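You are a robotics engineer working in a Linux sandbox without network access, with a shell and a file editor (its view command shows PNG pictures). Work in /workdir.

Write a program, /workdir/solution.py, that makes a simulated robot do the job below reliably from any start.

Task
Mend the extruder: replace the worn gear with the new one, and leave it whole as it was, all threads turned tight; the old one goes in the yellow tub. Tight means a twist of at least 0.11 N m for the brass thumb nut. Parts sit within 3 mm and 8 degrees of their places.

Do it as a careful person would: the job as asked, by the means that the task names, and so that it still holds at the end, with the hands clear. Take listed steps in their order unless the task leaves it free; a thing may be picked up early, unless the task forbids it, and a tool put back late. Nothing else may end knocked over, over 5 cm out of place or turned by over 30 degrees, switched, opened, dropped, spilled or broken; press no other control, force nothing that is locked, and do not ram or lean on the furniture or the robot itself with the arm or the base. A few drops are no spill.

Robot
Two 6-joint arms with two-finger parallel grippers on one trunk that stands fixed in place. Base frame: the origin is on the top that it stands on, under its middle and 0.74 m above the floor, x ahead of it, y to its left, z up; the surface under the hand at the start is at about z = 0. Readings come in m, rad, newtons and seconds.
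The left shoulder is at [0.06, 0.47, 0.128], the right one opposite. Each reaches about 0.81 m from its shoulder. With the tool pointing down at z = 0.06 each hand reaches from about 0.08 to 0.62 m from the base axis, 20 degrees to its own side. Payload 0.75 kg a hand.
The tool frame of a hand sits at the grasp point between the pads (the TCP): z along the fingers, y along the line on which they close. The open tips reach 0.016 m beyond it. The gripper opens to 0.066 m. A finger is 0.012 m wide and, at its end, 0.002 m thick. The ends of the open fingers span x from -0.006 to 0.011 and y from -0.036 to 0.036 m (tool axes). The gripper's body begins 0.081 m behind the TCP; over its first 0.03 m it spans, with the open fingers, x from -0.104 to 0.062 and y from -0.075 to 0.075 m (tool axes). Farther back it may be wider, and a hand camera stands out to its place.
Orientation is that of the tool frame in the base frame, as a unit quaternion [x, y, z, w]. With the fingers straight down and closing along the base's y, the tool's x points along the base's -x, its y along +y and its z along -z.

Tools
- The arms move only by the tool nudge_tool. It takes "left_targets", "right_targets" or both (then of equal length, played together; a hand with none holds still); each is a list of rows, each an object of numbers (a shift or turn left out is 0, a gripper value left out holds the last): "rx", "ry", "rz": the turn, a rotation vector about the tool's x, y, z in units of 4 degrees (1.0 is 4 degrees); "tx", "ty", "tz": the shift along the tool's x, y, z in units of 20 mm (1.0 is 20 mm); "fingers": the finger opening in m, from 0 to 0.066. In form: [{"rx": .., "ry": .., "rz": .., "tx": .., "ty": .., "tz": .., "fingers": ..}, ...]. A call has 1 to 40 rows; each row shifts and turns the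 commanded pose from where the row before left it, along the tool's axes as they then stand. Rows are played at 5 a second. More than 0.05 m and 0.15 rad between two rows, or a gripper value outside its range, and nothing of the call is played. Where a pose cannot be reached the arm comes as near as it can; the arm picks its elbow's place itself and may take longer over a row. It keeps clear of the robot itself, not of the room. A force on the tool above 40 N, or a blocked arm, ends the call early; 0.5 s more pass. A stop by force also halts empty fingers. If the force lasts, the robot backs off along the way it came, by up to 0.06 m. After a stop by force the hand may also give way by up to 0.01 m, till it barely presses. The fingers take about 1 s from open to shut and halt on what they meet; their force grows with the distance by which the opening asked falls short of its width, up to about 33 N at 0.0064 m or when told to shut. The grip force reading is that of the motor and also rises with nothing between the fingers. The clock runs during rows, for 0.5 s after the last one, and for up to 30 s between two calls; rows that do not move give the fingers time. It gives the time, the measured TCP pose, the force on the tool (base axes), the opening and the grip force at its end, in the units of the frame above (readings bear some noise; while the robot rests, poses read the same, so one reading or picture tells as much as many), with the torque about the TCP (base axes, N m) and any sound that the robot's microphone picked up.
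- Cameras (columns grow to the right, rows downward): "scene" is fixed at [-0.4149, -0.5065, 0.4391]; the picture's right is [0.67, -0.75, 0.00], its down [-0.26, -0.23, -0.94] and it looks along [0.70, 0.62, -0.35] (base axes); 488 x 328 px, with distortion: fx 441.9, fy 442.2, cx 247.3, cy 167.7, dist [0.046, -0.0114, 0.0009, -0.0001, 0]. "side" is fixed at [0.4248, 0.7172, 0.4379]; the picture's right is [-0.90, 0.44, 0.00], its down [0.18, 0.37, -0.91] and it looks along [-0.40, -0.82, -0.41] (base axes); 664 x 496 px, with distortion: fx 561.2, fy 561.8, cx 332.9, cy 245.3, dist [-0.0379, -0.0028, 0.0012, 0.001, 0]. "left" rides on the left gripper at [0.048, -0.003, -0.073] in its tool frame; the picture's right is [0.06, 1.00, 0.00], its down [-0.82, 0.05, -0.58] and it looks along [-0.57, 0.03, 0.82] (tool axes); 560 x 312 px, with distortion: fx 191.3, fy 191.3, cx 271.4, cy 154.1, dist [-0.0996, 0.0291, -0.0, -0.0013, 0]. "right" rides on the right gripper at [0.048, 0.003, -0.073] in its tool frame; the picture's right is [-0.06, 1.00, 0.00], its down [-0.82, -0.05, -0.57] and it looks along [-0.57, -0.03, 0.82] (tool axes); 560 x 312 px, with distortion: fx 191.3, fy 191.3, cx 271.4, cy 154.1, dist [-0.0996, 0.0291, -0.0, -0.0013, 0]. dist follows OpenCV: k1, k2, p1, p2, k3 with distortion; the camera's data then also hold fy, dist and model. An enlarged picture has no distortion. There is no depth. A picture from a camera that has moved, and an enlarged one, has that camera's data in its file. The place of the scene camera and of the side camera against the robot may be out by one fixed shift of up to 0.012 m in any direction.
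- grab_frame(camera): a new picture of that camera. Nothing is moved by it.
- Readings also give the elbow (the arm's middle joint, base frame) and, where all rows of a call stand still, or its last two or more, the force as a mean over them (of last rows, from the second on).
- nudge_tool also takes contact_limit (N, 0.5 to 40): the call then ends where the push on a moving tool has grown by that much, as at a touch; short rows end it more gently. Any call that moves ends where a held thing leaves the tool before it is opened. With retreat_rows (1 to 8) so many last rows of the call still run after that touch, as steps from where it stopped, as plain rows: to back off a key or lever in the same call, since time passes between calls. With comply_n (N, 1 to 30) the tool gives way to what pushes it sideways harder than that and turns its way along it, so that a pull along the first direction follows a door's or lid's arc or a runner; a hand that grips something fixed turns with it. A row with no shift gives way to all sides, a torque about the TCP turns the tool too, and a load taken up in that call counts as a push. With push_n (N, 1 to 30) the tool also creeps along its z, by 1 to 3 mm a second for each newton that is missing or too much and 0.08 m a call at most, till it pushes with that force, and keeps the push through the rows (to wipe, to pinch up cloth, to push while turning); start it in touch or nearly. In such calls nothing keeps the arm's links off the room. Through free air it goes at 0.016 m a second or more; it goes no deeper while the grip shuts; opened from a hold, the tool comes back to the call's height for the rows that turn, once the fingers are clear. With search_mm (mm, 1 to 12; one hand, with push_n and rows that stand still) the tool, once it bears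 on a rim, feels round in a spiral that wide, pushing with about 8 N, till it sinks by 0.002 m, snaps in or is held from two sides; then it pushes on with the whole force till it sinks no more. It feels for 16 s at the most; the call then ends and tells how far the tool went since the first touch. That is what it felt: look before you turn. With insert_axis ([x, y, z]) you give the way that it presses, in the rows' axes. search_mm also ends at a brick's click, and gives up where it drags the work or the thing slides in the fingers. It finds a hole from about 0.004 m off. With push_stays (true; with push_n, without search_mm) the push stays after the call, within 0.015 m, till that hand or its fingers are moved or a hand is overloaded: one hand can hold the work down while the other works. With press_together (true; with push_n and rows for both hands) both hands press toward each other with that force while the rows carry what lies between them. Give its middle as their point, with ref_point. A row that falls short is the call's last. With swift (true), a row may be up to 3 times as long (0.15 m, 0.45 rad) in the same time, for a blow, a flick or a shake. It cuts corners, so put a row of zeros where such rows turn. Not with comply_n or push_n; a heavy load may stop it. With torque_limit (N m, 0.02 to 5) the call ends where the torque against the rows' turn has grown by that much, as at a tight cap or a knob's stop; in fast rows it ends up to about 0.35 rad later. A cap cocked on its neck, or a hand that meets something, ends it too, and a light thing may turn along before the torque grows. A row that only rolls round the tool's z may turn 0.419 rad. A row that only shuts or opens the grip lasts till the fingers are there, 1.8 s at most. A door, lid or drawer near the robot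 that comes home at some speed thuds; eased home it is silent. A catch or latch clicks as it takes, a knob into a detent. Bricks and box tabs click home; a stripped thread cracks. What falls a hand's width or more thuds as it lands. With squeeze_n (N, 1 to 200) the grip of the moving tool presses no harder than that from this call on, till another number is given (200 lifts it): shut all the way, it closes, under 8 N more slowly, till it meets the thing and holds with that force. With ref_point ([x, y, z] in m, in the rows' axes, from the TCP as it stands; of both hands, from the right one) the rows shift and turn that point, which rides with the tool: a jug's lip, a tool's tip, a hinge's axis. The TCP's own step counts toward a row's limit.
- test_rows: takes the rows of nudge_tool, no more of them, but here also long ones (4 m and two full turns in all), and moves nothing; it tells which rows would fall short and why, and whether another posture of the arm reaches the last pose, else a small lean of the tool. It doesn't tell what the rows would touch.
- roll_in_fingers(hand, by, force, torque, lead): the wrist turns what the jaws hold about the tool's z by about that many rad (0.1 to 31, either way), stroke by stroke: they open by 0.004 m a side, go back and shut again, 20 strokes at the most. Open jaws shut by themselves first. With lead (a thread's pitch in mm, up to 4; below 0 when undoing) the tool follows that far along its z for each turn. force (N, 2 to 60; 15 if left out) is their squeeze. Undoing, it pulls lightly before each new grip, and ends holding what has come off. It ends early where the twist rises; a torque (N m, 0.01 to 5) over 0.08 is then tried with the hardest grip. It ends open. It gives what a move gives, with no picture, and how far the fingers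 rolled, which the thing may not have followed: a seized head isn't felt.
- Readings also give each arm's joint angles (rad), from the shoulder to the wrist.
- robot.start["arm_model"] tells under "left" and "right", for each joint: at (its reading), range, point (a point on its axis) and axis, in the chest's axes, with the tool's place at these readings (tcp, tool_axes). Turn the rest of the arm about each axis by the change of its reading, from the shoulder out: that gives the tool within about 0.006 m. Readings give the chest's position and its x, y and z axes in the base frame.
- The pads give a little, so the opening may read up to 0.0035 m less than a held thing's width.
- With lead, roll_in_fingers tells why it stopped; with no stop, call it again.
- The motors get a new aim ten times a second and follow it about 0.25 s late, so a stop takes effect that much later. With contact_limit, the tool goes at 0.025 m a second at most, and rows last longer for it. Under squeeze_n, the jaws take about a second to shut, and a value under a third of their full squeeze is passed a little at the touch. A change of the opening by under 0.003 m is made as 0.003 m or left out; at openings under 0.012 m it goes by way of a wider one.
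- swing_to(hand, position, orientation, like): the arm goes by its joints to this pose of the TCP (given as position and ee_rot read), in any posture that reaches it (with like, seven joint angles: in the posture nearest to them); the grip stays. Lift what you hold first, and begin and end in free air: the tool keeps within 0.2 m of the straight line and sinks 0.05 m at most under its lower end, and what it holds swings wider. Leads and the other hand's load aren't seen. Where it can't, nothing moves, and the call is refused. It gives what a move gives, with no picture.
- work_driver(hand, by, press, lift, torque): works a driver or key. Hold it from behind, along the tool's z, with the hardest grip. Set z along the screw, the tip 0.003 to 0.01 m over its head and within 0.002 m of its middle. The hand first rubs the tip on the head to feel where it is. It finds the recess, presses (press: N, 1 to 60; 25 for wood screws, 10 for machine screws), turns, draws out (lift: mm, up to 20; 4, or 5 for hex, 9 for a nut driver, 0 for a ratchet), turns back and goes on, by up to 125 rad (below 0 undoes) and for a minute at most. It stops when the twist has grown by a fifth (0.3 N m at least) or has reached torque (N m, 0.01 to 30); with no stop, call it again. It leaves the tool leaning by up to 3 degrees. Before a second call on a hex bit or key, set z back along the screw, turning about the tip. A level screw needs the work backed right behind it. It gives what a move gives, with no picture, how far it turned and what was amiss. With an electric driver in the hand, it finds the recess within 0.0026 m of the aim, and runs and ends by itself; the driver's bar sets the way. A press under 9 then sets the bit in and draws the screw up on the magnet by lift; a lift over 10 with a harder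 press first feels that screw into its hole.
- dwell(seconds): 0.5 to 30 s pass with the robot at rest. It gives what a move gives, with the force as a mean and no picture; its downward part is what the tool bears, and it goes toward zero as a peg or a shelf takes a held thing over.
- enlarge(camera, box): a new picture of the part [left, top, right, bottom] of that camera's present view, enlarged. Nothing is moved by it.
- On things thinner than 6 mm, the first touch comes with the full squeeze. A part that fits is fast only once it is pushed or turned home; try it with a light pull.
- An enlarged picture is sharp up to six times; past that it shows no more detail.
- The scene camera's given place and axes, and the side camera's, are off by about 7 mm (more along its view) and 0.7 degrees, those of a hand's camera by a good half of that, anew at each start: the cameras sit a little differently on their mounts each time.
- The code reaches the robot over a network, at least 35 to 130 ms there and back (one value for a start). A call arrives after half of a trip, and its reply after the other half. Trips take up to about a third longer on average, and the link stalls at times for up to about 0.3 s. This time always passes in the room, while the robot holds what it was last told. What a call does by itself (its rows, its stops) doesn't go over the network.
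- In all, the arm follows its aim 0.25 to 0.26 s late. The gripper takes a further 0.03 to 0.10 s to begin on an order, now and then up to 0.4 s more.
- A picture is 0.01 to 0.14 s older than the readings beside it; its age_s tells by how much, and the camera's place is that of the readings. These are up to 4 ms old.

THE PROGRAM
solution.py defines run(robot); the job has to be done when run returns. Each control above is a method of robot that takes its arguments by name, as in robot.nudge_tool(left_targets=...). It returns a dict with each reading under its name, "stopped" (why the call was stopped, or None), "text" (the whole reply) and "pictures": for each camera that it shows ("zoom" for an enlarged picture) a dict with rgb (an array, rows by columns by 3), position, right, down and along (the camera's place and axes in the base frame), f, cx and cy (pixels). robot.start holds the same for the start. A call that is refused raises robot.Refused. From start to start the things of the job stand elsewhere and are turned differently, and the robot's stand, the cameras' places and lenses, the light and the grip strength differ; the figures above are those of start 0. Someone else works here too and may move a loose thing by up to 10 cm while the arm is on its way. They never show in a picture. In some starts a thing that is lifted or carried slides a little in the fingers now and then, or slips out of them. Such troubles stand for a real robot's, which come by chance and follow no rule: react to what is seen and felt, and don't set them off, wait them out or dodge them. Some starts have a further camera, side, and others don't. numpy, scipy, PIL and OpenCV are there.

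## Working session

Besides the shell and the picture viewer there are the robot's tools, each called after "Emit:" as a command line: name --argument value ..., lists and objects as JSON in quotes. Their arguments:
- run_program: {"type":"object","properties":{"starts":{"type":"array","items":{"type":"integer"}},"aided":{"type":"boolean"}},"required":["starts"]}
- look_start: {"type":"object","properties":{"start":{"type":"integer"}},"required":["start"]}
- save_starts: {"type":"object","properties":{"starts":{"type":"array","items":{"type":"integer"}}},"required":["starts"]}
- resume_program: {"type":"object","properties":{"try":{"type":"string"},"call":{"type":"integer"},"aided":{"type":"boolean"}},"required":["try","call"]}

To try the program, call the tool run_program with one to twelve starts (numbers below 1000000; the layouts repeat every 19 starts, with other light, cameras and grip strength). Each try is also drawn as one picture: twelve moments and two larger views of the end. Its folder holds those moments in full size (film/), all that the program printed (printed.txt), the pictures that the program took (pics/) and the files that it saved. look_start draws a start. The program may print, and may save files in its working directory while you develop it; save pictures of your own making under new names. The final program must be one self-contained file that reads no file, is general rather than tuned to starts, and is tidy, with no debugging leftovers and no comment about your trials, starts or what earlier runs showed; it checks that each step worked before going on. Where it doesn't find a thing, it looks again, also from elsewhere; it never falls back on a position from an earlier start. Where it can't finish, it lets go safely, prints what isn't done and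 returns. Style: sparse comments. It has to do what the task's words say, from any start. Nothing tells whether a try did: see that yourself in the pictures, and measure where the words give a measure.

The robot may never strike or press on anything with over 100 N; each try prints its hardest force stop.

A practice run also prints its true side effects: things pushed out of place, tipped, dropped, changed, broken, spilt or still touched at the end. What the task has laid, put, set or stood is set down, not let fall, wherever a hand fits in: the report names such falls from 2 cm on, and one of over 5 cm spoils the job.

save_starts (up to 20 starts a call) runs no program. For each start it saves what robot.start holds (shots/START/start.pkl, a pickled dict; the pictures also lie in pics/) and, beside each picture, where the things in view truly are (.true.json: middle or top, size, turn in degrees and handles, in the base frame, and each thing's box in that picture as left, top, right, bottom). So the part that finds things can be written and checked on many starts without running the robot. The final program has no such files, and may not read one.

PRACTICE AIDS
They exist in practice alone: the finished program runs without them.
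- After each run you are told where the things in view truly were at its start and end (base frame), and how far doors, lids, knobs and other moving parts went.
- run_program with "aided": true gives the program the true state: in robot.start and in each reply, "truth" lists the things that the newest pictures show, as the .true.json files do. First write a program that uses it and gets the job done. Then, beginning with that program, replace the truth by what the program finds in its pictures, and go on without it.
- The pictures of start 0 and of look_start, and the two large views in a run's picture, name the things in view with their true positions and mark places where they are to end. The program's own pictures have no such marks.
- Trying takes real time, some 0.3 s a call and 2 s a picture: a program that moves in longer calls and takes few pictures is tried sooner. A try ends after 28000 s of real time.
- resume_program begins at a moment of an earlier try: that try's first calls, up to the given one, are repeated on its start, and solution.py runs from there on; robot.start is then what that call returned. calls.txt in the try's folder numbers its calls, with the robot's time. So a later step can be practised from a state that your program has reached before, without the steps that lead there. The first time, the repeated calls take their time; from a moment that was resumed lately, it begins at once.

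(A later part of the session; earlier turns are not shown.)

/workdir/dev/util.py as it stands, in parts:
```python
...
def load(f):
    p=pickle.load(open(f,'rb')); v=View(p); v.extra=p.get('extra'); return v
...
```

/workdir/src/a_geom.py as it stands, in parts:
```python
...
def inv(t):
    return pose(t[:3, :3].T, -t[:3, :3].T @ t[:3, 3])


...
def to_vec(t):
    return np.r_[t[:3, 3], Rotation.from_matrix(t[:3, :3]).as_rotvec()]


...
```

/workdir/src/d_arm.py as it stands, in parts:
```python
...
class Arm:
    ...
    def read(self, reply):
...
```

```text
...................................................................................................................................................................................................................................................................................................................................................................................................................................................................................................................................................................................................................................................................................................................................................................................................................................................................................................................................................................................................................................................................................................................................................................................................................................................................................................................................................................................................................................................................................................................................................................................................................................................................................................................................................................................................................................................................................................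.....................................................................................................................................................................................................................................................................................................................................................................................
 763 c545 END

start 50: the program ran to its end; ended at 906 s after 623 calls; force stops 0; side effects: none; picture: runs/021_start50/film.png
truly, at the start (base frame, m): extruder motor middle [0.139, -0.086, 0.053], turned -84.0 degrees; idler lever middle [0.133, -0.102, 0.06], turned -84.0 degrees; aluminium spacer middle [0.122, -0.072, 0.06], turned -84.0 degrees; heat sink middle [0.139, -0.086, 0.076], turned -84.0 degrees; cooling fan middle [0.139, -0.086, 0.087], turned -84.0 degrees; fan guard middle [0.139, -0.086, 0.095], turned -84.0 degrees; new gear middle [0.223, 0.251, 0.012], turned -110.0 degrees; brass thumb nut middle [0.122, -0.072, 0.104], turned -84.0 degrees; brass thumb nut middle [0.156, -0.1, 0.104], turned -84.0 degrees; worn gear middle [0.139, -0.086, 0.06], turned -84.0 degrees; yellow tub top [0.253, -0.291, 0.004], turned -97.0 degrees; teal t-shirt middle [0.407, -0.552, 0.048], its own corners (two of the hem, then the upper outer ends) [[0.313, -0.561, 0.007], [0.417, -0.534, 0.006], [0.326, -0.682, 0.016], [0.338, -0.493, 0.005]], the middle of its top edge [0.517, -0.585, 0.009], 12% lying open; wash basket middle [0.415, -0.575, 0.043], turned -90.0 degrees; yellow tub middle [0.253, -0.291, 0.015], turned -97.0 degrees; spare part dish middle [0.223, 0.251, 0.006], turned -110.0 degrees; extruder leaflet middle [0.486, -0.039, 0.133], turned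 -81.0 degrees
truly, at the end (base frame, m): extruder motor middle [0.139, -0.086, 0.053], turned -86.0 degrees; idler lever middle [0.132, -0.102, 0.06], turned -86.0 degrees; aluminium spacer middle [0.122, -0.071, 0.06], turned -86.0 degrees; heat sink middle [0.139, -0.085, 0.076], turned -86.0 degrees; cooling fan middle [0.139, -0.086, 0.087], turned -86.0 degrees; fan guard middle [0.139, -0.085, 0.095], turned -86.0 degrees; new gear middle [0.139, -0.086, 0.06], turned -112.0 degrees; brass thumb nut middle [0.122, -0.071, 0.104], turned -150.0 degrees; brass thumb nut middle [0.155, -0.1, 0.104], turned -144.0 degrees; worn gear middle [0.249, -0.293, 0.012], turned -172.0 degrees; yellow tub top [0.253, -0.29, 0.004], turned -97.0 degrees; yellow tub middle [0.253, -0.29, 0.015], turned -97.0 degrees; spare part dish middle [0.223, 0.251, 0.006], turned -110.0 degrees; teal t-shirt middle [0.407, -0.552, 0.048], its own corners (two of the hem, then the upper outer ends) [[0.313, -0.561, 0.007], [0.417, -0.534, 0.006], [0.326, -0.682, 0.016], [0.338, -0.493, 0.005]], the middle of its top edge [0.517, -0.585, 0.009], 12% lying open; wash basket middle [0.415, -0.575, 0.043], turned -90.0 degrees
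 roll 69 twist -0.239 w 18.6
 898 c618  roll 74 twist -0.289 w 18.6
 899 c619  roll 79 twist -0.333 w 18.6
 899 c620  roll 84 twist -0.389 w 18.6
 899 c620  release R
 900 c621   -> (137.1 -69.4 98.6 y-153.8 t1.4) in stand (15.0 16.9 98.4 y111.9 t0.8) F [ 0.2 -3.1 -2. ]
 906 c623 END
...................................................................................................................................................................................................................................................................................................................................................................................................................................................................................................................................................................................................................................................................................................................................................................................................................................................................................................................................................................................................................................................................................................................................................................................................................................................................................................................................................................................................................................................................................................................................................................................................................................................................................................................................................................................................................................................................................................................................................................................................................................................................................................................................................................................................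.....................................................................................
 906 c623 END

start 51: the program ran to its end; ended at 840 s after 567 calls; force stops 0; side effects: none; picture: runs/021_start51/film.png
truly, at the start (base frame, m): extruder motor middle [0.123, 0.114, 0.053], turned -92.0 degrees; idler lever middle [0.115, 0.099, 0.06], turned -92.0 degrees; aluminium spacer middle [0.108, 0.13, 0.06], turned -92.0 degrees; heat sink middle [0.123, 0.114, 0.076], turned -92.0 degrees; cooling fan middle [0.123, 0.114, 0.087], turned -92.0 degrees; fan guard middle [0.123, 0.114, 0.095], turned -92.0 degrees; new gear middle [0.212, 0.288, 0.012], turned -86.0 degrees; brass thumb nut middle [0.108, 0.13, 0.104], turned -92.0 degrees; brass thumb nut middle [0.138, 0.098, 0.104], turned -92.0 degrees; worn gear middle [0.123, 0.114, 0.06], turned -92.0 degrees; teal t-shirt middle [0.357, -0.502, 0.048], its own corners (two of the hem, then the upper outer ends) [[0.263, -0.511, 0.007], [0.367, -0.484, 0.006], [0.276, -0.632, 0.016], [0.288, -0.443, 0.005]], the middle of its top edge [0.467, -0.535, 0.009], 12% lying open; wash basket middle [0.365, -0.525, 0.043], turned -90.0 degrees; yellow tub middle [0.256, -0.253, 0.015], turned -87.0 degrees; spare part dish middle [0.212, 0.288, 0.006], turned -86.0 degrees
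truly, at the end (base frame, m): extruder motor middle [0.123, 0.118, 0.053], turned -92.0 degrees; idler lever middle [0.115, 0.103, 0.06], turned -93.0 degrees; aluminium spacer middle [0.109, 0.134, 0.06], turned -93.0 degrees; heat sink middle [0.123, 0.118, 0.076], turned -93.0 degrees; cooling fan middle [0.124, 0.118, 0.087], turned -93.0 degrees; fan guard middle [0.124, 0.117, 0.095], turned -93.0 degrees; new gear middle [0.123, 0.118, 0.06], turned -94.0 degrees; brass thumb nut middle [0.109, 0.134, 0.104], turned -156.0 degrees; brass thumb nut middle [0.138, 0.101, 0.104], turned 179.0 degrees; worn gear middle [0.251, -0.25, 0.012], turned -166.0 degrees; yellow tub top [0.256, -0.253, 0.004], turned -87.0 degrees; spare part dish middle [0.212, 0.288, 0.006], turned -86.0 degrees; teal t-shirt middle [0.357, -0.502, 0.048], its own corners (two of the hem, then the upper outer ends) [[0.263, -0.511, 0.007], [0.367, -0.484, 0.006], [0.276, -0.632, 0.016], [0.288, -0.443, 0.005]], the middle of its top edge [0.467, -0.535, 0.009], 12% lying open; yellow tub middle [0.256, -0.253, 0.015], turned -87.0 degrees; wash basket middle [0.365, -0.525, 0.043], turned -90.0 degrees
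 roll 44 twist -0.230 w 18.3
 832 c562  roll 49 twist -0.300 w 18.3
 833 c563  roll 54 twist -0.340 w 18.3
 834 c564  roll 59 twist -0.339 w 18.3
 834 c564  release L
 836 c565   -> (106.4 131.4 97.9 y-134.7 t0.4) in stand (14.5 16.1 98.2 y137.7 t0.2) F [-0.2  2.5 -2.1]
 840 c567 END
...................................................................................................................................................................................................................................................................................................................................................................................................................................................................................................................................................................................................................................................................................................................................................................................................................................................................................................................................................................................................................................................................................................................................................................................................................................................................................................................................................................................................................................................................................................................................................................................................................................................................................................................................................................................................................................................................................................................................................................................................................................................................................................................................................................................................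.....................................................................................
 840 c567 END

start 52: the program ran to its end; ended at 865 s after 607 calls; force stops 0; side effects: none; picture: runs/021_start52/film.png
truly, at the start (base frame, m): extruder motor middle [0.178, 0.064, 0.053], turned -135.0 degrees; idler lever middle [0.162, 0.059, 0.06], turned -135.0 degrees; aluminium spacer middle [0.178, 0.086, 0.06], turned -135.0 degrees; heat sink middle [0.178, 0.064, 0.076], turned -135.0 degrees; cooling fan middle [0.178, 0.064, 0.087], turned -135.0 degrees; fan guard middle [0.178, 0.064, 0.095], turned -135.0 degrees; new gear middle [0.243, 0.247, 0.012], turned -64.0 degrees; brass thumb nut middle [0.178, 0.086, 0.104], turned -135.0 degrees; brass thumb nut middle [0.178, 0.042, 0.104], turned -135.0 degrees; worn gear middle [0.178, 0.064, 0.06], turned -135.0 degrees; yellow tub top [0.228, -0.255, 0.004], turned -116.0 degrees; extruder leaflet middle [0.457, -0.056, 0.133], turned -95.0 degrees; spare part dish middle [0.243, 0.247, 0.006], turned -64.0 degrees; yellow tub middle [0.228, -0.255, 0.015], turned -116.0 degrees
truly, at the end (base frame, m): extruder motor middle [0.166, 0.069, 0.053], turned -146.0 degrees; idler lever middle [0.149, 0.067, 0.06], turned -146.0 degrees; aluminium spacer middle [0.171, 0.091, 0.06], turned -146.0 degrees; heat sink middle [0.167, 0.07, 0.076], turned -146.0 degrees; cooling fan middle [0.167, 0.07, 0.087], turned -146.0 degrees; fan guard middle [0.167, 0.069, 0.095], turned -146.0 degrees; new gear middle [0.166, 0.069, 0.06], turned -125.0 degrees; brass thumb nut middle [0.17, 0.091, 0.104], turned 56.0 degrees; brass thumb nut middle [0.162, 0.048, 0.104], turned 78.0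 degrees; worn gear middle [0.229, -0.25, 0.012], turned -159.0 degrees; yellow tub top [0.228, -0.253, 0.004], turned -116.0 degrees; yellow tub middle [0.228, -0.253, 0.015], turned -116.0 degrees; spare part dish middle [0.243, 0.247, 0.006], turned -64.0 degrees; teal t-shirt middle [0.357, -0.552, 0.048], its own corners (two of the hem, then the upper outer ends) [[0.263, -0.561, 0.007], [0.367, -0.534, 0.006], [0.276, -0.682, 0.016], [0.288, -0.493, 0.005]], the middle of its top edge [0.467, -0.585, 0.009], 12% lying open; wash basket middle [0.365, -0.575, 0.043], turned -90.0 degrees
 roll 95 twist -0.291 w 18.9
 855 c601  roll 101 twist -0.278 w 18.6
 856 c602  roll 105 twist -0.331 w 18.6
 857 c603  roll 110 twist -0.348 w 18.6
 857 c603  release L
 858 c604   -> (165.9 86.9 97.7 y120.1 t0.3) in stand (15.5 15.2 98.1 y85.8 t0.3) F [ 1.3 -2.8  0.3]
 865 c607 END
..........................................................................................................................................................................................................................................................................................................................................................................................................................................................................................................................................................................................................................................................................................................................................................................................................................................................................................................................................................................................................................................................................................................................................................................................................................................................................................................................................................................................................................................................................................................................................................................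..............................................................................................................................................................................................................................................................................................................................................................................................................................................................................................................................................................................................................................................................................................................
 865 c607 END

start 53: the program ran to its end; ended at 865 s after 589 calls; force stops 0; side effects: none; picture: runs/021_start53/film.png
truly, at the start (base frame, m): extruder motor middle [0.208, 0.029, 0.053], turned -141.0 degrees; idler lever middle [0.191, 0.025, 0.06], turned -141.0 degrees; aluminium spacer middle [0.21, 0.05, 0.06], turned -141.0 degrees; heat sink middle [0.208, 0.029, 0.076], turned -141.0 degrees; cooling fan middle [0.208, 0.029, 0.087], turned -141.0 degrees; fan guard middle [0.208, 0.029, 0.095], turned -141.0 degrees; new gear middle [0.228, 0.2, 0.012], turned -85.0 degrees; brass thumb nut middle [0.21, 0.05, 0.104], turned -141.0 degrees; brass thumb nut middle [0.205, 0.007, 0.104], turned -141.0 degrees; worn gear middle [0.208, 0.029, 0.06], turned -141.0 degrees; yellow tub top [0.234, -0.229, 0.004], turned -78.0 degrees; extruder leaflet middle [0.494, -0.062, 0.133], turned -101.0 degrees; spare part dish middle [0.228, 0.2, 0.006], turned -85.0 degrees; yellow tub middle [0.234, -0.229, 0.015], turned -78.0 degrees
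truly, at the end (base frame, m): extruder motor middle [0.201, 0.032, 0.053], turned -146.0 degrees; idler lever middle [0.184, 0.03, 0.06], turned -147.0 degrees; aluminium spacer middle [0.205, 0.054, 0.06], turned -146.0 degrees; heat sink middle [0.201, 0.033, 0.076], turned -146.0 degrees; cooling fan middle [0.201, 0.033, 0.087], turned -146.0 degrees; fan guard middle [0.201, 0.032, 0.095], turned -146.0 degrees; new gear middle [0.201, 0.032, 0.06], turned -143.0 degrees; brass thumb nut middle [0.205, 0.054, 0.104], turned 24.0 degrees; brass thumb nut middle [0.196, 0.011, 0.104], turned 55.0 degrees; worn gear middle [0.234, -0.229, 0.012], turned -159.0 degrees; yellow tub top [0.234, -0.228, 0.004], turned -78.0 degrees; yellow tub middle [0.234, -0.228, 0.015], turned -78.0 degrees; spare part dish middle [0.228, 0.2, 0.006], turned -85.0 degrees; teal t-shirt middle [0.407, -0.552, 0.048], its own corners (two of the hem, then the upper outer ends) [[0.313, -0.56, 0.007], [0.418, -0.533, 0.006], [0.327, -0.681, 0.016], [0.338, -0.493, 0.005]], the middle of its top edge [0.518, -0.585, 0.009], 12% lying open; wash basket middle [0.415, -0.575, 0.043], turned -90.0 degrees
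roll 105 twist -0.278 w 18.4
 855 c583  roll 110 twist -0.281 w 18.4
 856 c584  roll 115 twist -0.299 w 18.4
 857 c585  roll 120 twist -0.350 w 18.4
 857 c585  release L
 858 c586   -> (220.3 53.9 98.1 y110.0 t0.5) in stand (15.3 15.2 98.2 y75.7 t0.4) F [-1.3  5.3 -2.3]
 865 c589 END
...................................................................................................................................................................................................................................................................................................................................................................................................................................................................................................................................................................................................................................................................................................................................................................................................................................................................................................................................................................................................................................................................................................................................................................................................................................................................................................................................................................................................................................................................................................................................................................................................................................................................................................................................................................................................................................................................................................................................................................................................................................................................................................................................................................................................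.....................................................................................
 865 c589 END

start 54: the program ran to its end; ended at 901 s after 630 calls; force stops 0; side effects: none; picture: runs/021_start54/film.png
truly, at the start (base frame, m): extruder motor middle [0.262, 0.004, 0.053], turned -96.0 degrees; idler lever middle [0.253, -0.01, 0.06], turned -96.0 degrees; aluminium spacer middle [0.248, 0.021, 0.06], turned -96.0 degrees; heat sink middle [0.262, 0.004, 0.076], turned -96.0 degrees; cooling fan middle [0.262, 0.004, 0.087], turned -96.0 degrees; fan guard middle [0.262, 0.004, 0.095], turned -96.0 degrees; new gear middle [0.224, 0.326, 0.012], turned -127.0 degrees; brass thumb nut middle [0.248, 0.021, 0.104], turned -96.0 degrees; brass thumb nut middle [0.275, -0.013, 0.104], turned -96.0 degrees; worn gear middle [0.262, 0.004, 0.06], turned -96.0 degrees; yellow tub top [0.168, -0.173, 0.004], turned -71.0 degrees; extruder leaflet middle [0.449, 0.023, 0.133], turned -92.0 degrees; yellow tub middle [0.168, -0.173, 0.015], turned -71.0 degrees; spare part dish middle [0.224, 0.326, 0.006], turned -127.0 degrees
truly, at the end (base frame, m): extruder motor middle [0.262, 0.005, 0.053], turned -97.0 degrees; idler lever middle [0.252, -0.009, 0.06], turned -97.0 degrees; aluminium spacer middle [0.248, 0.022, 0.06], turned -97.0 degrees; heat sink middle [0.262, 0.005, 0.076], turned -96.0 degrees; cooling fan middle [0.262, 0.005, 0.087], turned -97.0 degrees; fan guard middle [0.262, 0.005, 0.095], turned -97.0 degrees; new gear middle [0.262, 0.005, 0.06], turned -149.0 degrees; brass thumb nut middle [0.248, 0.022, 0.104], turned 167.0 degrees; brass thumb nut middle [0.275, -0.012, 0.104], turned 175.0 degrees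; worn gear middle [0.166, -0.176, 0.012], turned -145.0 degrees; yellow tub top [0.168, -0.173, 0.004], turned -71.0 degrees; spare part dish middle [0.224, 0.326, 0.006], turned -127.0 degrees; teal t-shirt middle [0.357, -0.502, 0.048], its own corners (two of the hem, then the upper outer ends) [[0.263, -0.511, 0.007], [0.367, -0.484, 0.006], [0.276, -0.632, 0.016], [0.288, -0.443, 0.005]], the middle of its top edge [0.467, -0.535, 0.009], 12% lying open; wash basket middle [0.365, -0.525, 0.043], turned -90.0 degrees; yellow tub middle [0.168, -0.173, 0.015], turned -71.0 degrees
...............................................................................................................................................................................................................................................................................................................................................................................................................................................................................................................................................................................................................................................................................................................................................................................................................................................................................................................................................................................................................................................................................................................................................................................................................................................................................................................................................................................................................................................................................................................................................................................................................................................................................................................................................................................................................................................................................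.................................................................................................................................
 277 c169 DROP guard from (236.4 112.7 134.6 y170.9 t0.0) stand (253.9 0.5 0.3 y83.2 t0.3)
 317 c208   TRUE extruder motor [0.262, 0.004, 0.053] -96.0 tilt 0
 317 c208   TRUE fan guard [0.246, 0.107, 0.003] -15.0 tilt 0
 317 c208   found (241.3 104.0 -1.9 y164.7 t0.0) False
 602 c405 DROP guard from (235.0 121.4 128.7 y176.7 t0.0) stand (254.1 0.3 1.0 y83.1 t0.8)
 607 c410   TRUE extruder motor [0.262, 0.004, 0.053] -96.0 tilt 0
 607 c410   TRUE fan guard [0.243, 0.124, 0.003] -2.0 tilt 0
 607 c410   found (239.6 119.3 -2.0 y176.9 t0.0) False
 901 c630 END
```

```bash
cd /workdir; f() { grep -v "^\.\.\." runs/021_start$1/printed.txt | cut -c1-140; }; f 41 | grep -B22 Traceback | head -24; f 41 | grep "line.*in " | tail -8 | tr '\n' ' '; python3 - <<'EOF'
exec(open('/workdir/dev/util.py').read())
print()
for f in sorted(glob.glob('runs/0[12][189]_start*/m*.pkl')):
    m=pickle.load(open(f,'rb')); d=pickle.load(open(os.path.dirname(f)+'/p'+os.path.basename(f)[1:4]+'.pkl','rb'))
    if d.get('load')==m['name']:
        v=to_vec(inv(m['guess'])@m['got'])*(1,1,1,57.3,57.3,57.3) if m['got'] is not None else np.zeros(6)
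        if not m['ok'] or np.abs(v[:3]).max()>1.6 or np.abs(v[3:]).max()>2: print(f[5:],m['ok'],v,'w %.1f'%d['width'], 'grip z %.1f'%d['held'][2,3])
EOF
```

```text
019_start38/m071_new.pkl False [-0.12 -0.06  0.32  0.02 -0.    0.  ] w 11.0 grip z 23.6
019_start39/m032_thum.pkl True [ 0.01  0.1  -1.66 -0.   -0.   -0.  ] w 18.6 grip z 20.0
019_start40/m088_fan.pkl False [-2.28  0.89 -2.23 -0.56  1.3  -0.51] w 41.6 grip z 18.6
019_start44/m065_new.pkl False [ 0.12  0.05  0.21  0.01  0.01 -0.  ] w 10.9 grip z 23.7
019_start45/m051_fan.pkl True [ 0.25 -0.06 -1.93 -0.32 -0.28  0.18] w 41.5 grip z 17.5
019_start45/m065_new.pkl False [-0.16  0.08  0.07 -0.01 -0.02  0.  ] w 11.3 grip z 24.1
019_start45/m077_fan.pkl True [-0.74  0.01  2.67 -0.14  0.07  0.53] w 41.5 grip z 18.7
021_start41/m043_thum.pkl True [-0.09  0.1  -2.19 -0.01 -0.   -0.  ] w 18.6 grip z 20.3
021_start41/m080_heat.pkl False [2.   2.35 2.82 0.72 2.58 0.1 ] w 40.2 grip z 19.1
021_start45/m077_heat.pkl False [ 1.38  1.16 -1.81  4.37  3.51 -0.76] w 39.6 grip z 17.7
021_start52/m070_new.pkl False [ 0.54 -1.95 -1.41 -0.06  0.    0.  ] w 11.1 grip z 24.4
021_start53/m065_new.pkl False [ 0.94 -1.77 -0.68 -0.01 -0.02 -0.  ] w 11.2 grip z 24.2
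021_start54/m084_fan.pkl True [-0.37  0.02 -2.7  -0.07 -0.39 -0.04] w 41.4 grip z 18.2
```

```bash
cd /workdir && f() { grep -v "^\.\.\." runs/021_start$1/printed.txt | cut -c1-140; }; f 52 | grep "extruder ok" | awk '{printf "%s:%s,%s,%s ", $1,$10,$11,$13} END {print ""}' | tr -d '(' ; f 52 | grep -n "unscrew\|screw_on\|take_off\|put_on" | awk '{printf "%s %s, ", $2,$4}'; echo; f 52 | sed -n '/screw_on/,$p' | head -48 | grep -v "grip L"
```

```text
14:184.2,61.9,y43.4 21:171.9,64.1,y43.2 25:169.9,61.5,y44.4 27:171.8,62.1,y44.5 37:214.5,43.3,y42.5 41:171.4,70.0,y43.7 45:172.0,73.0,y46.0 47:170.0,73.1,y45.7 63:171.0,62.4,y44.6 65:171.4,62.8,y44.5 66:171.3,62.6,y44.5 79:171.9,62.6,y44.7 90:171.9,62.8,y44.5 101:172.0,62.2,y44.5 113:172.2,62.2,y44.6 124:172.2,62.2,y44.5 134:172.4,62.3,y44.8 166:172.8,61.7,y44.5 168:172.2,62.1,y44.5 169:172.6,61.6,y44.1 180:172.8,61.6,y44.4 192:172.5,61.3,y44.8 204:172.8,61.4,y44.4 214:172.7,61.2,y44.3 226:172.5,61.4,y44.4 240:172.8,61.7,y44.4 271:173.1,60.3,y44.2 272:173.0,60.3,y44.2 302:172.7,60.4,y44.3 303:172.5,60.4,y44.2 330:172.9,60.4,y44.4 332:172.8,60.7,y44.1 359:173.6,60.4,y44.2 361:173.4,60.7,y44.3 447:173.3,60.1,y44.2 449:173.2,60.6,y44.3 483:172.9,60.1,y44.3 484:173.1,60.1,y44.3 514:173.2,60.1,y44.4 515:173.0,60.1,y44.6 550:173.4,60.4,y44.3 551:173.1,60.3,y44.1 583:173.1,60.7,y44.4 584:173.0,60.3,y44.4 601:173.7,61.1,y44.0 602:173.6,61.0,y43.9 613:172.8,61.7,y43.0 625:171.4,61.7,y41.9 638:167.9,62.4,y39.7 649:165.8,62.5,y38.3 662:165.3,63.6,y37.3 682:164.9,63.4,y37.1 734:163.9,62.2,y37.1 735:163.9,62.0,y37.0 745:164.1,63.6,y36.5 746:164.4,63.3,y37.1 756:164.8,63.2,y37.3 767:163.0,65.2,y35.2 779:161.2,65.8,y33.6 792:161.5,65.9,y33.9 805:161.4,65.7,y34.2 824:161.6,65.6,y34.3 
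55 unscrew, 157 unscrew, 265 take_off, 294 take_off, 324 take_off, 353 take_off, 442 put_on, 478 put_on, 509 put_on, 542 put_on, 579 put_on, 598 screw_on, 726 put_on, 742 screw_on, 
 598 c416 screw_on L thumb nut
 601 c418  p101 extruder ok sh 0.87 n 257 (173.7 61.1 -0.2 y44.0 t0.2) d [ 1.11  0.06 -0.93  0.01 -0.6  -0.44]
 602 c420  p102 extruder ok sh 0.89 n 258 (173.6 61.0 -0.0 y43.9 t0.1) d [-0.08 -0.07  0.19  0.08  0.01 -0.1 ]
 604 c421  settle 1 True [ 0.   -0.04  0.4  -0.12  0.2  -0.04]
 605 c422   -> True w 18.6 F [-2.9  6.9 -0.3] held (1.3 0.0 19.6 y46.8 t179.7)
 609 c423  roll 164 twist -0.150 w 18.6
 613 c425  p103 extruder ok sh 0.89 n 254 (172.8 61.7 -0.2 y43.0 t0.2) d [-0.07  1.06 -0.15  0.19 -0.08 -0.9 ]
 616 c427  settle 2 True [-0.29 -0.71 -0.21 -0.05  0.24 -0.01]
 617 c428   -> True w 18.6 F [-1.9  4.5 -0.1] held (1.4 0.0 21.4 y46.9 t179.7)
 621 c429  roll 165 twist -0.171 w 18.6
 625 c431  p104 extruder ok sh 0.90 n 260 (171.4 61.7 0.2 y41.9 t0.3) d [-1.04  0.94  0.37 -0.19 -0.14 -1.19]
 629 c434  settle 3 True [-0.16  0.04 -1.29 -0.03  0.11 -0.18]
 630 c435   -> True w 18.4 F [-2.1  7.3 -0.5] held (1.8 0.0 21.6 y47.7 t179.7)
 634 c436  roll 165 twist -0.104 w 18.4
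 638 c438  p105 extruder ok sh 0.88 n 257 (167.9 62.4 -0.1 y39.7 t0.2) d [-2.12  2.81 -0.27  0.22  0.26 -2.15]
 640 c439  settle 1 True [-0.12  0.09  0.33  0.07  0.18 -0.1 ]
 641 c440   -> True w 18.6 F [ 0.6 -1.8 -0.1] held (1.5 0.0 20.2 y49.4 t179.8)
 645 c441  roll 165 twist -0.130 w 18.6
 649 c443  p106 extruder ok sh 0.89 n 255 (165.8 62.5 -0.2 y38.3 t0.1) d [-1.57  1.4  -0.1  -0.17 -0.08 -1.28]
 653 c446  settle 3 True [ 0.03 -0.67 -0.32 -0.02 -0.15  0.24]
 654 c447   -> True w 18.9 F [-2.3  6.7  0.6] held (1.6 0.0 21.1 y50.2 t179.3)
 658 c448  roll 165 twist -0.164 w 18.9
 662 c450  p107 extruder ok sh 0.91 n 237 (165.3 63.6 -0.2 y37.3 t0.2) d [ 0.25  1.12 -0.02  0.15 -0.07 -0.99]
 668 c454  settle 4 True [ 0.36 -0.78 -0.19 -0.06 -0.23 -0.18]
 669 c455   -> True w 18.4 F [-2.  10.7 -0.2] held (0.8 0.0 20.9 y51.1 t179.3)
 672 c456  roll 85 twist -0.089 w 18.4
 673 c457  roll 97 twist -0.143 w 18.4
 674 c458  roll 109 twist -0.136 w 18.4
 674 c459  roll 121 twist -0.155 w 18.4
 675 c460  roll 133 twist -0.168 w 18.4
 676 c461  roll 145 twist -0.172 w 18.4
 677 c462  roll 157 twist -0.074 w 18.4
 677 c463  roll 165 twist -0.120 w 18.4
 682 c465  p108 extruder ok sh 0.92 n 238 (164.9 63.4 -0.1 y37.1 t0.3) d [-0.43  0.03  0.06  0.1   0.03 -0.16]
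 684 c467  settle 2 True [ 0.12  0.26  0.87  0.03  0.15 -0.27]
 686 c468   -> True w 18.6 F [-1.4  7.  -0.2] held (0.8 0.0 20.2 y51.9 t179.8)
 687 c469  roll -153 twist -0.145 w 18.6
 688 c470  roll -141 twist -0.177 w 18.6
 688 c471  roll -129 twist -0.140 w 18.6
 689 c472  roll -117 twist -0.192 w 18.6
 690 c473  roll -105 twist -0.159 w 18.6
```

```bash
cd /workdir && wc -l src/*.py dev/*.py && cat src/a_geom.py src/d_arm.py
```

```text
    83 src/a_geom.py
   250 src/b_vision.py
   109 src/c_models.py
   272 src/d_arm.py
    59 src/e_table.py
   444 src/f_job.py
    14 dev/an1.py
    19 dev/an2.py
    13 dev/an3.py
    31 dev/ba.py
    39 dev/base0.py
    62 dev/bundle_all.py
    21 dev/c1.py
    30 dev/f1.py
    12 dev/f2.py
    26 dev/f3.py
    18 dev/f4.py
    10 dev/f5.py
    22 dev/kin0.py
    15 dev/mont.py
     6 dev/o1.py
     7 dev/o2.py
    36 dev/rec.py
    11 dev/rematch.py
    15 dev/show.py
    22 dev/t1.py
    16 dev/t2.py
     6 dev/t3.py
    16 dev/t4.py
    69 dev/util.py
    98 dev/vis0.py
    99 dev/w1.py
    32 dev/x1.py
    51 dev/x2.py
    36 dev/x3.py
    48 dev/x4.py
    52 dev/x5.py
    25 dev/x6.py
    13 dev/x7.py
    29 dev/x8.py
    31 dev/xb.py
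  2267 total
"""Replaces the extruder's worn gear. Lengths are in mm, poses are 4 x 4 matrices."""
from functools import partial

import cv2
import numpy as np
from scipy.spatial.transform import Rotation

UP = np.array([0.0, 0.0, 1.0])


class Trouble(Exception):
    """A step could not be done."""


class Dropped(Exception):
    """The part has left the fingers."""


# ---------------------------------------------------------------- geometry

def pose(rot=np.eye(3), at=(0, 0, 0)):
    t = np.eye(4)
    t[:3, :3], t[:3, 3] = rot, at
    return t


def shift(x=0.0, y=0.0, z=0.0):
    return pose(at=(x, y, z))


def turn(degrees, axis=UP):
    return pose(Rotation.from_rotvec(np.radians(degrees) * np.asarray(axis, float)).as_matrix())


def inv(t):
    return pose(t[:3, :3].T, -t[:3, :3].T @ t[:3, 3])


def apply(t, points):
    return np.asarray(points, float) @ t[:3, :3].T + t[:3, 3]


def from_vec(v):
    return pose(cv2.Rodrigues(np.array(v[3:], float))[0], v[:3])


def to_vec(t):
    return np.r_[t[:3, 3], Rotation.from_matrix(t[:3, :3]).as_rotvec()]


def unit(v):
    v = np.asarray(v, float)
    return v / (np.linalg.norm(v, axis=-1, keepdims=True) + 1e-12)


def wrap(degrees, period=360.0):
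    return (degrees + period / 2) % period - period / 2


def yaw_of(t):
    return np.degrees(np.arctan2(-t[0, 1], t[1, 1]))


def tilt_of(t):
    return np.degrees(np.arccos(np.clip(t[2, 2], -1, 1)))


def upright(t):
    return shift(*t[:3, 3]) @ turn(yaw_of(t))


def apart(a, b):
    return np.linalg.norm(a[:2, 3] - b[:2, 3])


FLIP = turn(180, (0, 1, 0))


def downward(at, yaw):
    """The tool pointing down, its camera looking towards the heading yaw."""
    return shift(*at) @ turn(yaw) @ FLIP




# ---------------------------------------------------------------- arms

JOINTS = [0, 1, 3, 4, 5, 6]
OPEN = 66.0


class Chain:
    """An arm's kinematics."""

    def __init__(self, start, side):
        model = start["arm_model"][side]
        chest = pose(np.array(start["chest axes"]).T, 1000 * np.array(start["chest position"]))
        self.zero = np.array(model["at"])[JOINTS]
        self.limits = np.array(model["range"])[JOINTS] + np.outer((1, 1, 1, 1, 1, 0), (0.08, -0.08))
        self.points = apply(chest, 1000 * np.array(model["point"])[JOINTS])
        self.axes = unit(np.array(model["axis"])[JOINTS] @ chest[:3, :3].T)
        self.tool = chest @ pose(np.array(model["tool_axes"]).T, 1000 * np.array(model["tcp"]))
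        self.tool[:3, :3] = Rotation.from_matrix(self.tool[:3, :3]).as_matrix()

    def forward(self, q):
        """The tool's pose and Jacobian."""
        t, axes, points = np.eye(4), [], []
        for point, axis, angle in zip(self.points, self.axes, q - self.zero):
            axes.append(t[:3, :3] @ axis)
            points.append(apply(t, point))
            rot = cv2.Rodrigues(axis * angle)[0]
            t = t @ pose(rot, point - rot @ point)
        t = t @ self.tool
        return t, np.vstack([np.cross(axes, t[:3, 3] - np.array(points)).T, np.transpose(axes)])

    def displace(self, by):
        self.points += by
        self.tool[:3, 3] += by

    def solve(self, target, q):
        """The joint angles near q that give the pose, or None."""
        for _ in range(30):
            t, jacobian = self.forward(q)
            miss = np.r_[target[:3, 3] - t[:3, 3], cv2.Rodrigues(target[:3, :3] @ t[:3, :3].T)[0].ravel()]
            step = np.linalg.lstsq(jacobian, miss, rcond=None)[0]
            q = q + step * min(1, 0.4 / (np.abs(step).max() + 1e-12))
            if np.abs(step).max() < 1e-4:
                return q
        return None


class Arm:
    """One arm. Poses are true ones as far as known; `bias` is what the joint readings lack."""

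    def __init__(self, robot, side):
        self.robot, self.side, self.sign = robot, side, 1 if side == "left" else -1
        self.nominal, self.chain = Chain(robot.start, side), Chain(robot.start, side)
        self.bias = np.zeros(6)
        self.doubt = np.diag([0.008, 0.012, 0.012, 0.04, 0.025, 0.04, 5, 100, 100, 1.0]) ** 2
        self.anchor = None
        self.load = self.held = None
        self.roll_sign = np.sign(self.chain.axes[5] @ self.chain.tool[:3, 2])
        self.sag = np.array([0, -18, -11, 0, 1.5, 0]) / 1000
        self.friction = np.array([5.5, 12, 10.5, 3.5, 2.5, 6]) / 1000
        self.read(robot.start)
        self.lens = View(robot.start["pictures"][side])
        self.eye = inv(self.tool) @ self.lens.pose
        self.swing_joints(self.q)

    def read(self, reply):
        self.reply = reply
        value = lambda name: np.array(reply[f"{self.side}_{name}"])
        read = pose(Rotation.from_quat(value("ee_rot")).as_matrix(), 1000 * value("position"))
        q = self.nominal.solve(read, value("joint angles")[JOINTS])
        self.q = value("joint angles")[JOINTS] if q is None else q
        self.width, self.force = 1000 * float(value("width")), value("force")
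        self.twist = value("wrist_torque") @ read[:3, 2]

    @property
    def tool(self):
        return self.chain.forward(self.q + self.bias)[0]

    @property
    def roll(self):
        return self.roll_sign * np.degrees(self.q[5])

    def distance_to(self, point):
        return np.linalg.norm(point[:2] - self.chain.points[0, :2])

    def heading_to(self, point):
        x, y = point[:2] - self.chain.points[0, :2]
        return np.degrees(np.arctan2(y, x))

    def works_at(self, t):
        """Whether the hand can work there, pointing down, from the table to the travelling height."""
        return 170 < self.distance_to(t[:3, 3]) < 548

    def reaches(self, target):
        try:
            self.joints_for(target, self.q * (1, 1, 1, 1, 1, 0))
        except Trouble:
            return False
        return np.hypot(self.distance_to(target[:3, 3]), target[2, 3] + 72) < 598

    def load_boxes(self):
        if self.load is None:
            return []
        corners = self.load.model.corners(1.5)
        return [(self.tool @ self.held, corners.min(0) - UP, corners.max(0) + UP)]

    def joints_for(self, target, near=None):
        q = self.chain.solve(target, (self.q if near is None else near) + self.bias)
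        if q is None or (q < self.chain.limits[:, 0]).any() or (q > self.chain.limits[:, 1]).any():
            raise Trouble(f"the {self.side} hand can't reach {target[:3, 3].round()}")
        return q - self.bias

    def swing_joints(self, q):
        self.command = q + self.sag
        self.aim = self.nominal.forward(self.command)[0]
        like = np.insert(q, 2, 0).tolist()
        self.read(self.robot.swing_to(hand=self.side, position=(self.aim[:3, 3] / 1000).tolist(), like=like,
                                      orientation=Rotation.from_matrix(self.aim[:3, :3]).as_quat().tolist()))

    def rows(self, commands):
        """The rows that lead through these joint commands."""
        rows = []
        for self.command in commands:
            aim = self.nominal.forward(self.command)[0]
            step = to_vec(inv(self.aim) @ aim) / np.r_[[20] * 3, [np.radians(4)] * 3]
            rows.append(dict(zip(("tx", "ty", "tz", "rx", "ry", "rz"), step.tolist())))
            self.aim = aim
        return rows

    def roll_rows(self, degrees, step=23.5):
        count = int(abs(degrees) / step) + 1
        self.aim = self.aim @ turn(degrees)
        self.command = self.nominal.solve(self.aim, self.command + self.roll_sign * np.radians(degrees) * np.eye(6)[5])
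        return [{"rz": degrees / 4 / count}] * count

    def rest_rows(self):
        """Takes the push off the joints, which would else creep on."""
        return self.rows([self.q + self.sag])

    def unwind(self):
        if abs(self.roll) > 100:
            self.send(self.rest_rows() + self.roll_rows(-self.roll))

    def send(self, rows, **options):
        """Plays the rows; tells whether all of them were played."""
        for first in range(0, len(rows), 40):
            self.read(self.robot.nudge_tool(**{f"{self.side}_targets": rows[first:first + 40]}, **options))
            stopped = self.reply["stopped"]
            if stopped:
                self.swing_joints(self.q)
            if self.load and (self.width < self.load.width - 4 or "left the tool" in str(stopped)):
                self.load.place, self.load = upright(self.tool @ self.held), None
                raise Dropped
            if stopped:
                return False
        return True

    def play(self, commands, **options):
        return self.send(self.rows(commands), **options)

    def learn(self, heading, gain=0.4):
        """Updates how far the joints that have just moved trail their commands."""
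        miss = (self.command - self.q - self.sag - heading * self.friction) * np.abs(heading)
        miss *= gain * min(1, 0.015 / (np.abs(miss).max() + 1e-9))
        share = np.array([0.4, 0.85, 0.85, 0.4, 0.85, 0.4])
        self.sag = self.sag + share * miss
        self.friction = np.clip(self.friction + (1 - share) * miss * heading, 0.001, 0.02)

    def move(self, *targets, step=25.0, free=True, **options):
        """Straight lines through the targets, with each joint's command led by its friction."""
        t, q, commands = self.tool, self.q, []
        for target in targets:
            twist = Rotation.from_matrix(target[:3, :3] @ t[:3, :3].T).as_rotvec()
            way = target[:3, 3] - t[:3, 3]
            count = int(max(np.linalg.norm(way) / step, np.linalg.norm(twist) / 0.1)) + 1
            path = [q]
            for share in np.arange(1, count + 1) / count:
                between = pose(cv2.Rodrigues(share * twist)[0] @ t[:3, :3], t[:3, 3] + share * way)
                path.append(self.joints_for(between, path[-1]))
            for i in range(1, count + 1):
                trend = path[i] - path[max(i - 3, 0)] if step > 10 else path[-1] - path[0]
                heading = np.sign(trend) * (np.abs(trend) > 0.002)
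                commands.append(path[i] + self.sag + heading * self.friction)
            t, q = target, path[-1]
        done = self.play(commands, **options)
        if done and free:
            self.learn(heading * (np.abs(trend) > 0.008))
        return done

    def settle(self, target, across, up=2.0):
        """Comes to the pose from above, again and again until it is met; tells whether it was."""
        goal = self.joints_for(target)
        heading = np.sign(goal - self.joints_for(shift(z=10) @ target, goal))
        heading[[0, 3, 5]] = 1
        back = heading * (2 * self.friction + (0.004, 0.011, 0.013, 0.008, 0.01, 0.008))
        for attempt in range(24):
            command = goal + self.sag + heading * self.friction
            self.play([command - back, command - back, command - back / 2, command])
            self.learn(heading, max(1 / (attempt + 2.5), 0.2))
            miss = apply(inv(target) @ self.tool, (0, 0, 18)) - (0, 0, 18)
            if max(np.hypot(*miss[:2]) / across, abs(miss[2]) / up) < 1 + attempt / 24:
                return True
        return False

    def descend(self, target):
        """Straight down to the pose, and again until the height is right."""
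        self.move(target, step=4)
        for _ in range(6):
            high = self.tool[2, 3] - target[2, 3]
            if abs(high) < 0.7:
                break
            self.move(shift(z=6) @ target, step=6, free=False)
            self.move(shift(z=-0.4 * np.clip(high, -3, 3)) @ target, step=2, free=False)

    def fingers(self, width, **options):
        self.send(self.rest_rows() + [{"fingers": width / 1000}], **options)

    def picture(self, box=None):
        box = (0, 0, *self.lens.rgb.shape[1::-1]) if box is None else box
        view = View(self.robot.enlarge(camera=self.side, box=[int(b) for b in box])["pictures"]["zoom"])
        view.pose = self.tool @ self.eye
        view.mask = hull_mask(view, [apply(inv(self.eye), p) for p in finger_outline(self.width)])
        return view

    def look(self, points):
        """An enlarged picture that takes in the points."""
        size = np.array(self.lens.rgb.shape[1::-1])
        pixels = np.clip(self.lens.project(apply(inv(self.tool @ self.eye), points)), 0, size)
        half = size * np.clip(0.55 * (np.ptp(pixels, axis=0) / size).max(), 0.085, 0.5)
        centre = np.clip((pixels.min(0) + pixels.max(0)) / 2, half, size - half)
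        return self.picture(np.r_[centre - half, centre + half])

    def level(self, seen):
        """Refines the joints' bias from a sight of the stand, which is upright and on the table."""
        tool, jacobian = self.chain.forward(self.q + self.bias)
        middle = apply(seen, (0, 0, 60))
        here = np.r_[middle[:2], np.radians(yaw_of(seen))]
        if self.anchor is None or np.abs((here - self.anchor) / (12, 12, 0.06)).max() > 1:
            self.anchor, self.doubt[7:], self.doubt[:, 7:] = here, 0, 0
            self.doubt[7:, 7:] = np.diag([100, 100, 1.0]) ** 2
        self.doubt[7:, 7:] += np.diag([0.3, 0.3, 0.003]) ** 2
        slope = np.zeros((6, 10))
        slope[:3, :6] = jacobian[:3] + np.cross(jacobian[3:].T, middle - tool[:3, 3]).T
        slope[3:, :6], slope[2, 6], slope[[0, 1, 5], [7, 8, 9]] = jacobian[3:], 1, -1
        miss = np.r_[self.anchor[:2] - here[:2], 60 - middle[2], np.cross(seen[:3, 2], UP)[:2], self.anchor[2] - here[2]]
        noise = np.diag([1.5, 1.5, 1.3, 0.006, 0.006, 0.004]) ** 2
        gain = self.doubt @ slope.T @ np.linalg.inv(slope @ self.doubt @ slope.T + noise)
        change = gain @ miss
        self.doubt = self.doubt - gain @ slope @ self.doubt
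        self.bias, self.anchor = self.bias + change[:6], self.anchor + change[7:]
        self.chain.displace(change[6] * UP)
        return self.tool @ inv(tool) @ seen

    def rebase(self, by):
        """Shifts this arm's idea of the room, so that it agrees with the other's."""
        self.chain.displace(np.r_[by, 0])
        self.anchor[:2] += by
        return shift(*by)

    def calibrate(self):
        """Finds the camera's true place from the fingertips at two openings."""
        sets = []
        for width, box in ((26, (205, 85, 345, 163)), (OPEN, (165, 75, 385, 198))):
            self.fingers(width)
            sets.append((self.picture(box), finger_edges(self.width), None))
        guess = inv(self.eye)
        shifts = grid_of(*[spread(11, 1)] * 3)
        offset = shifts[edge_scores(sets[1][0], guess, sets[1][1], shifts, 1.0, None).argmax()]
        fit = Fit(sets, guess @ shift(*offset), (8, 5, 3, 3), (9, 9, 9, 0.4, 0.4, 0.4))
        self.eye = inv(fit.pose)
        return fit
```

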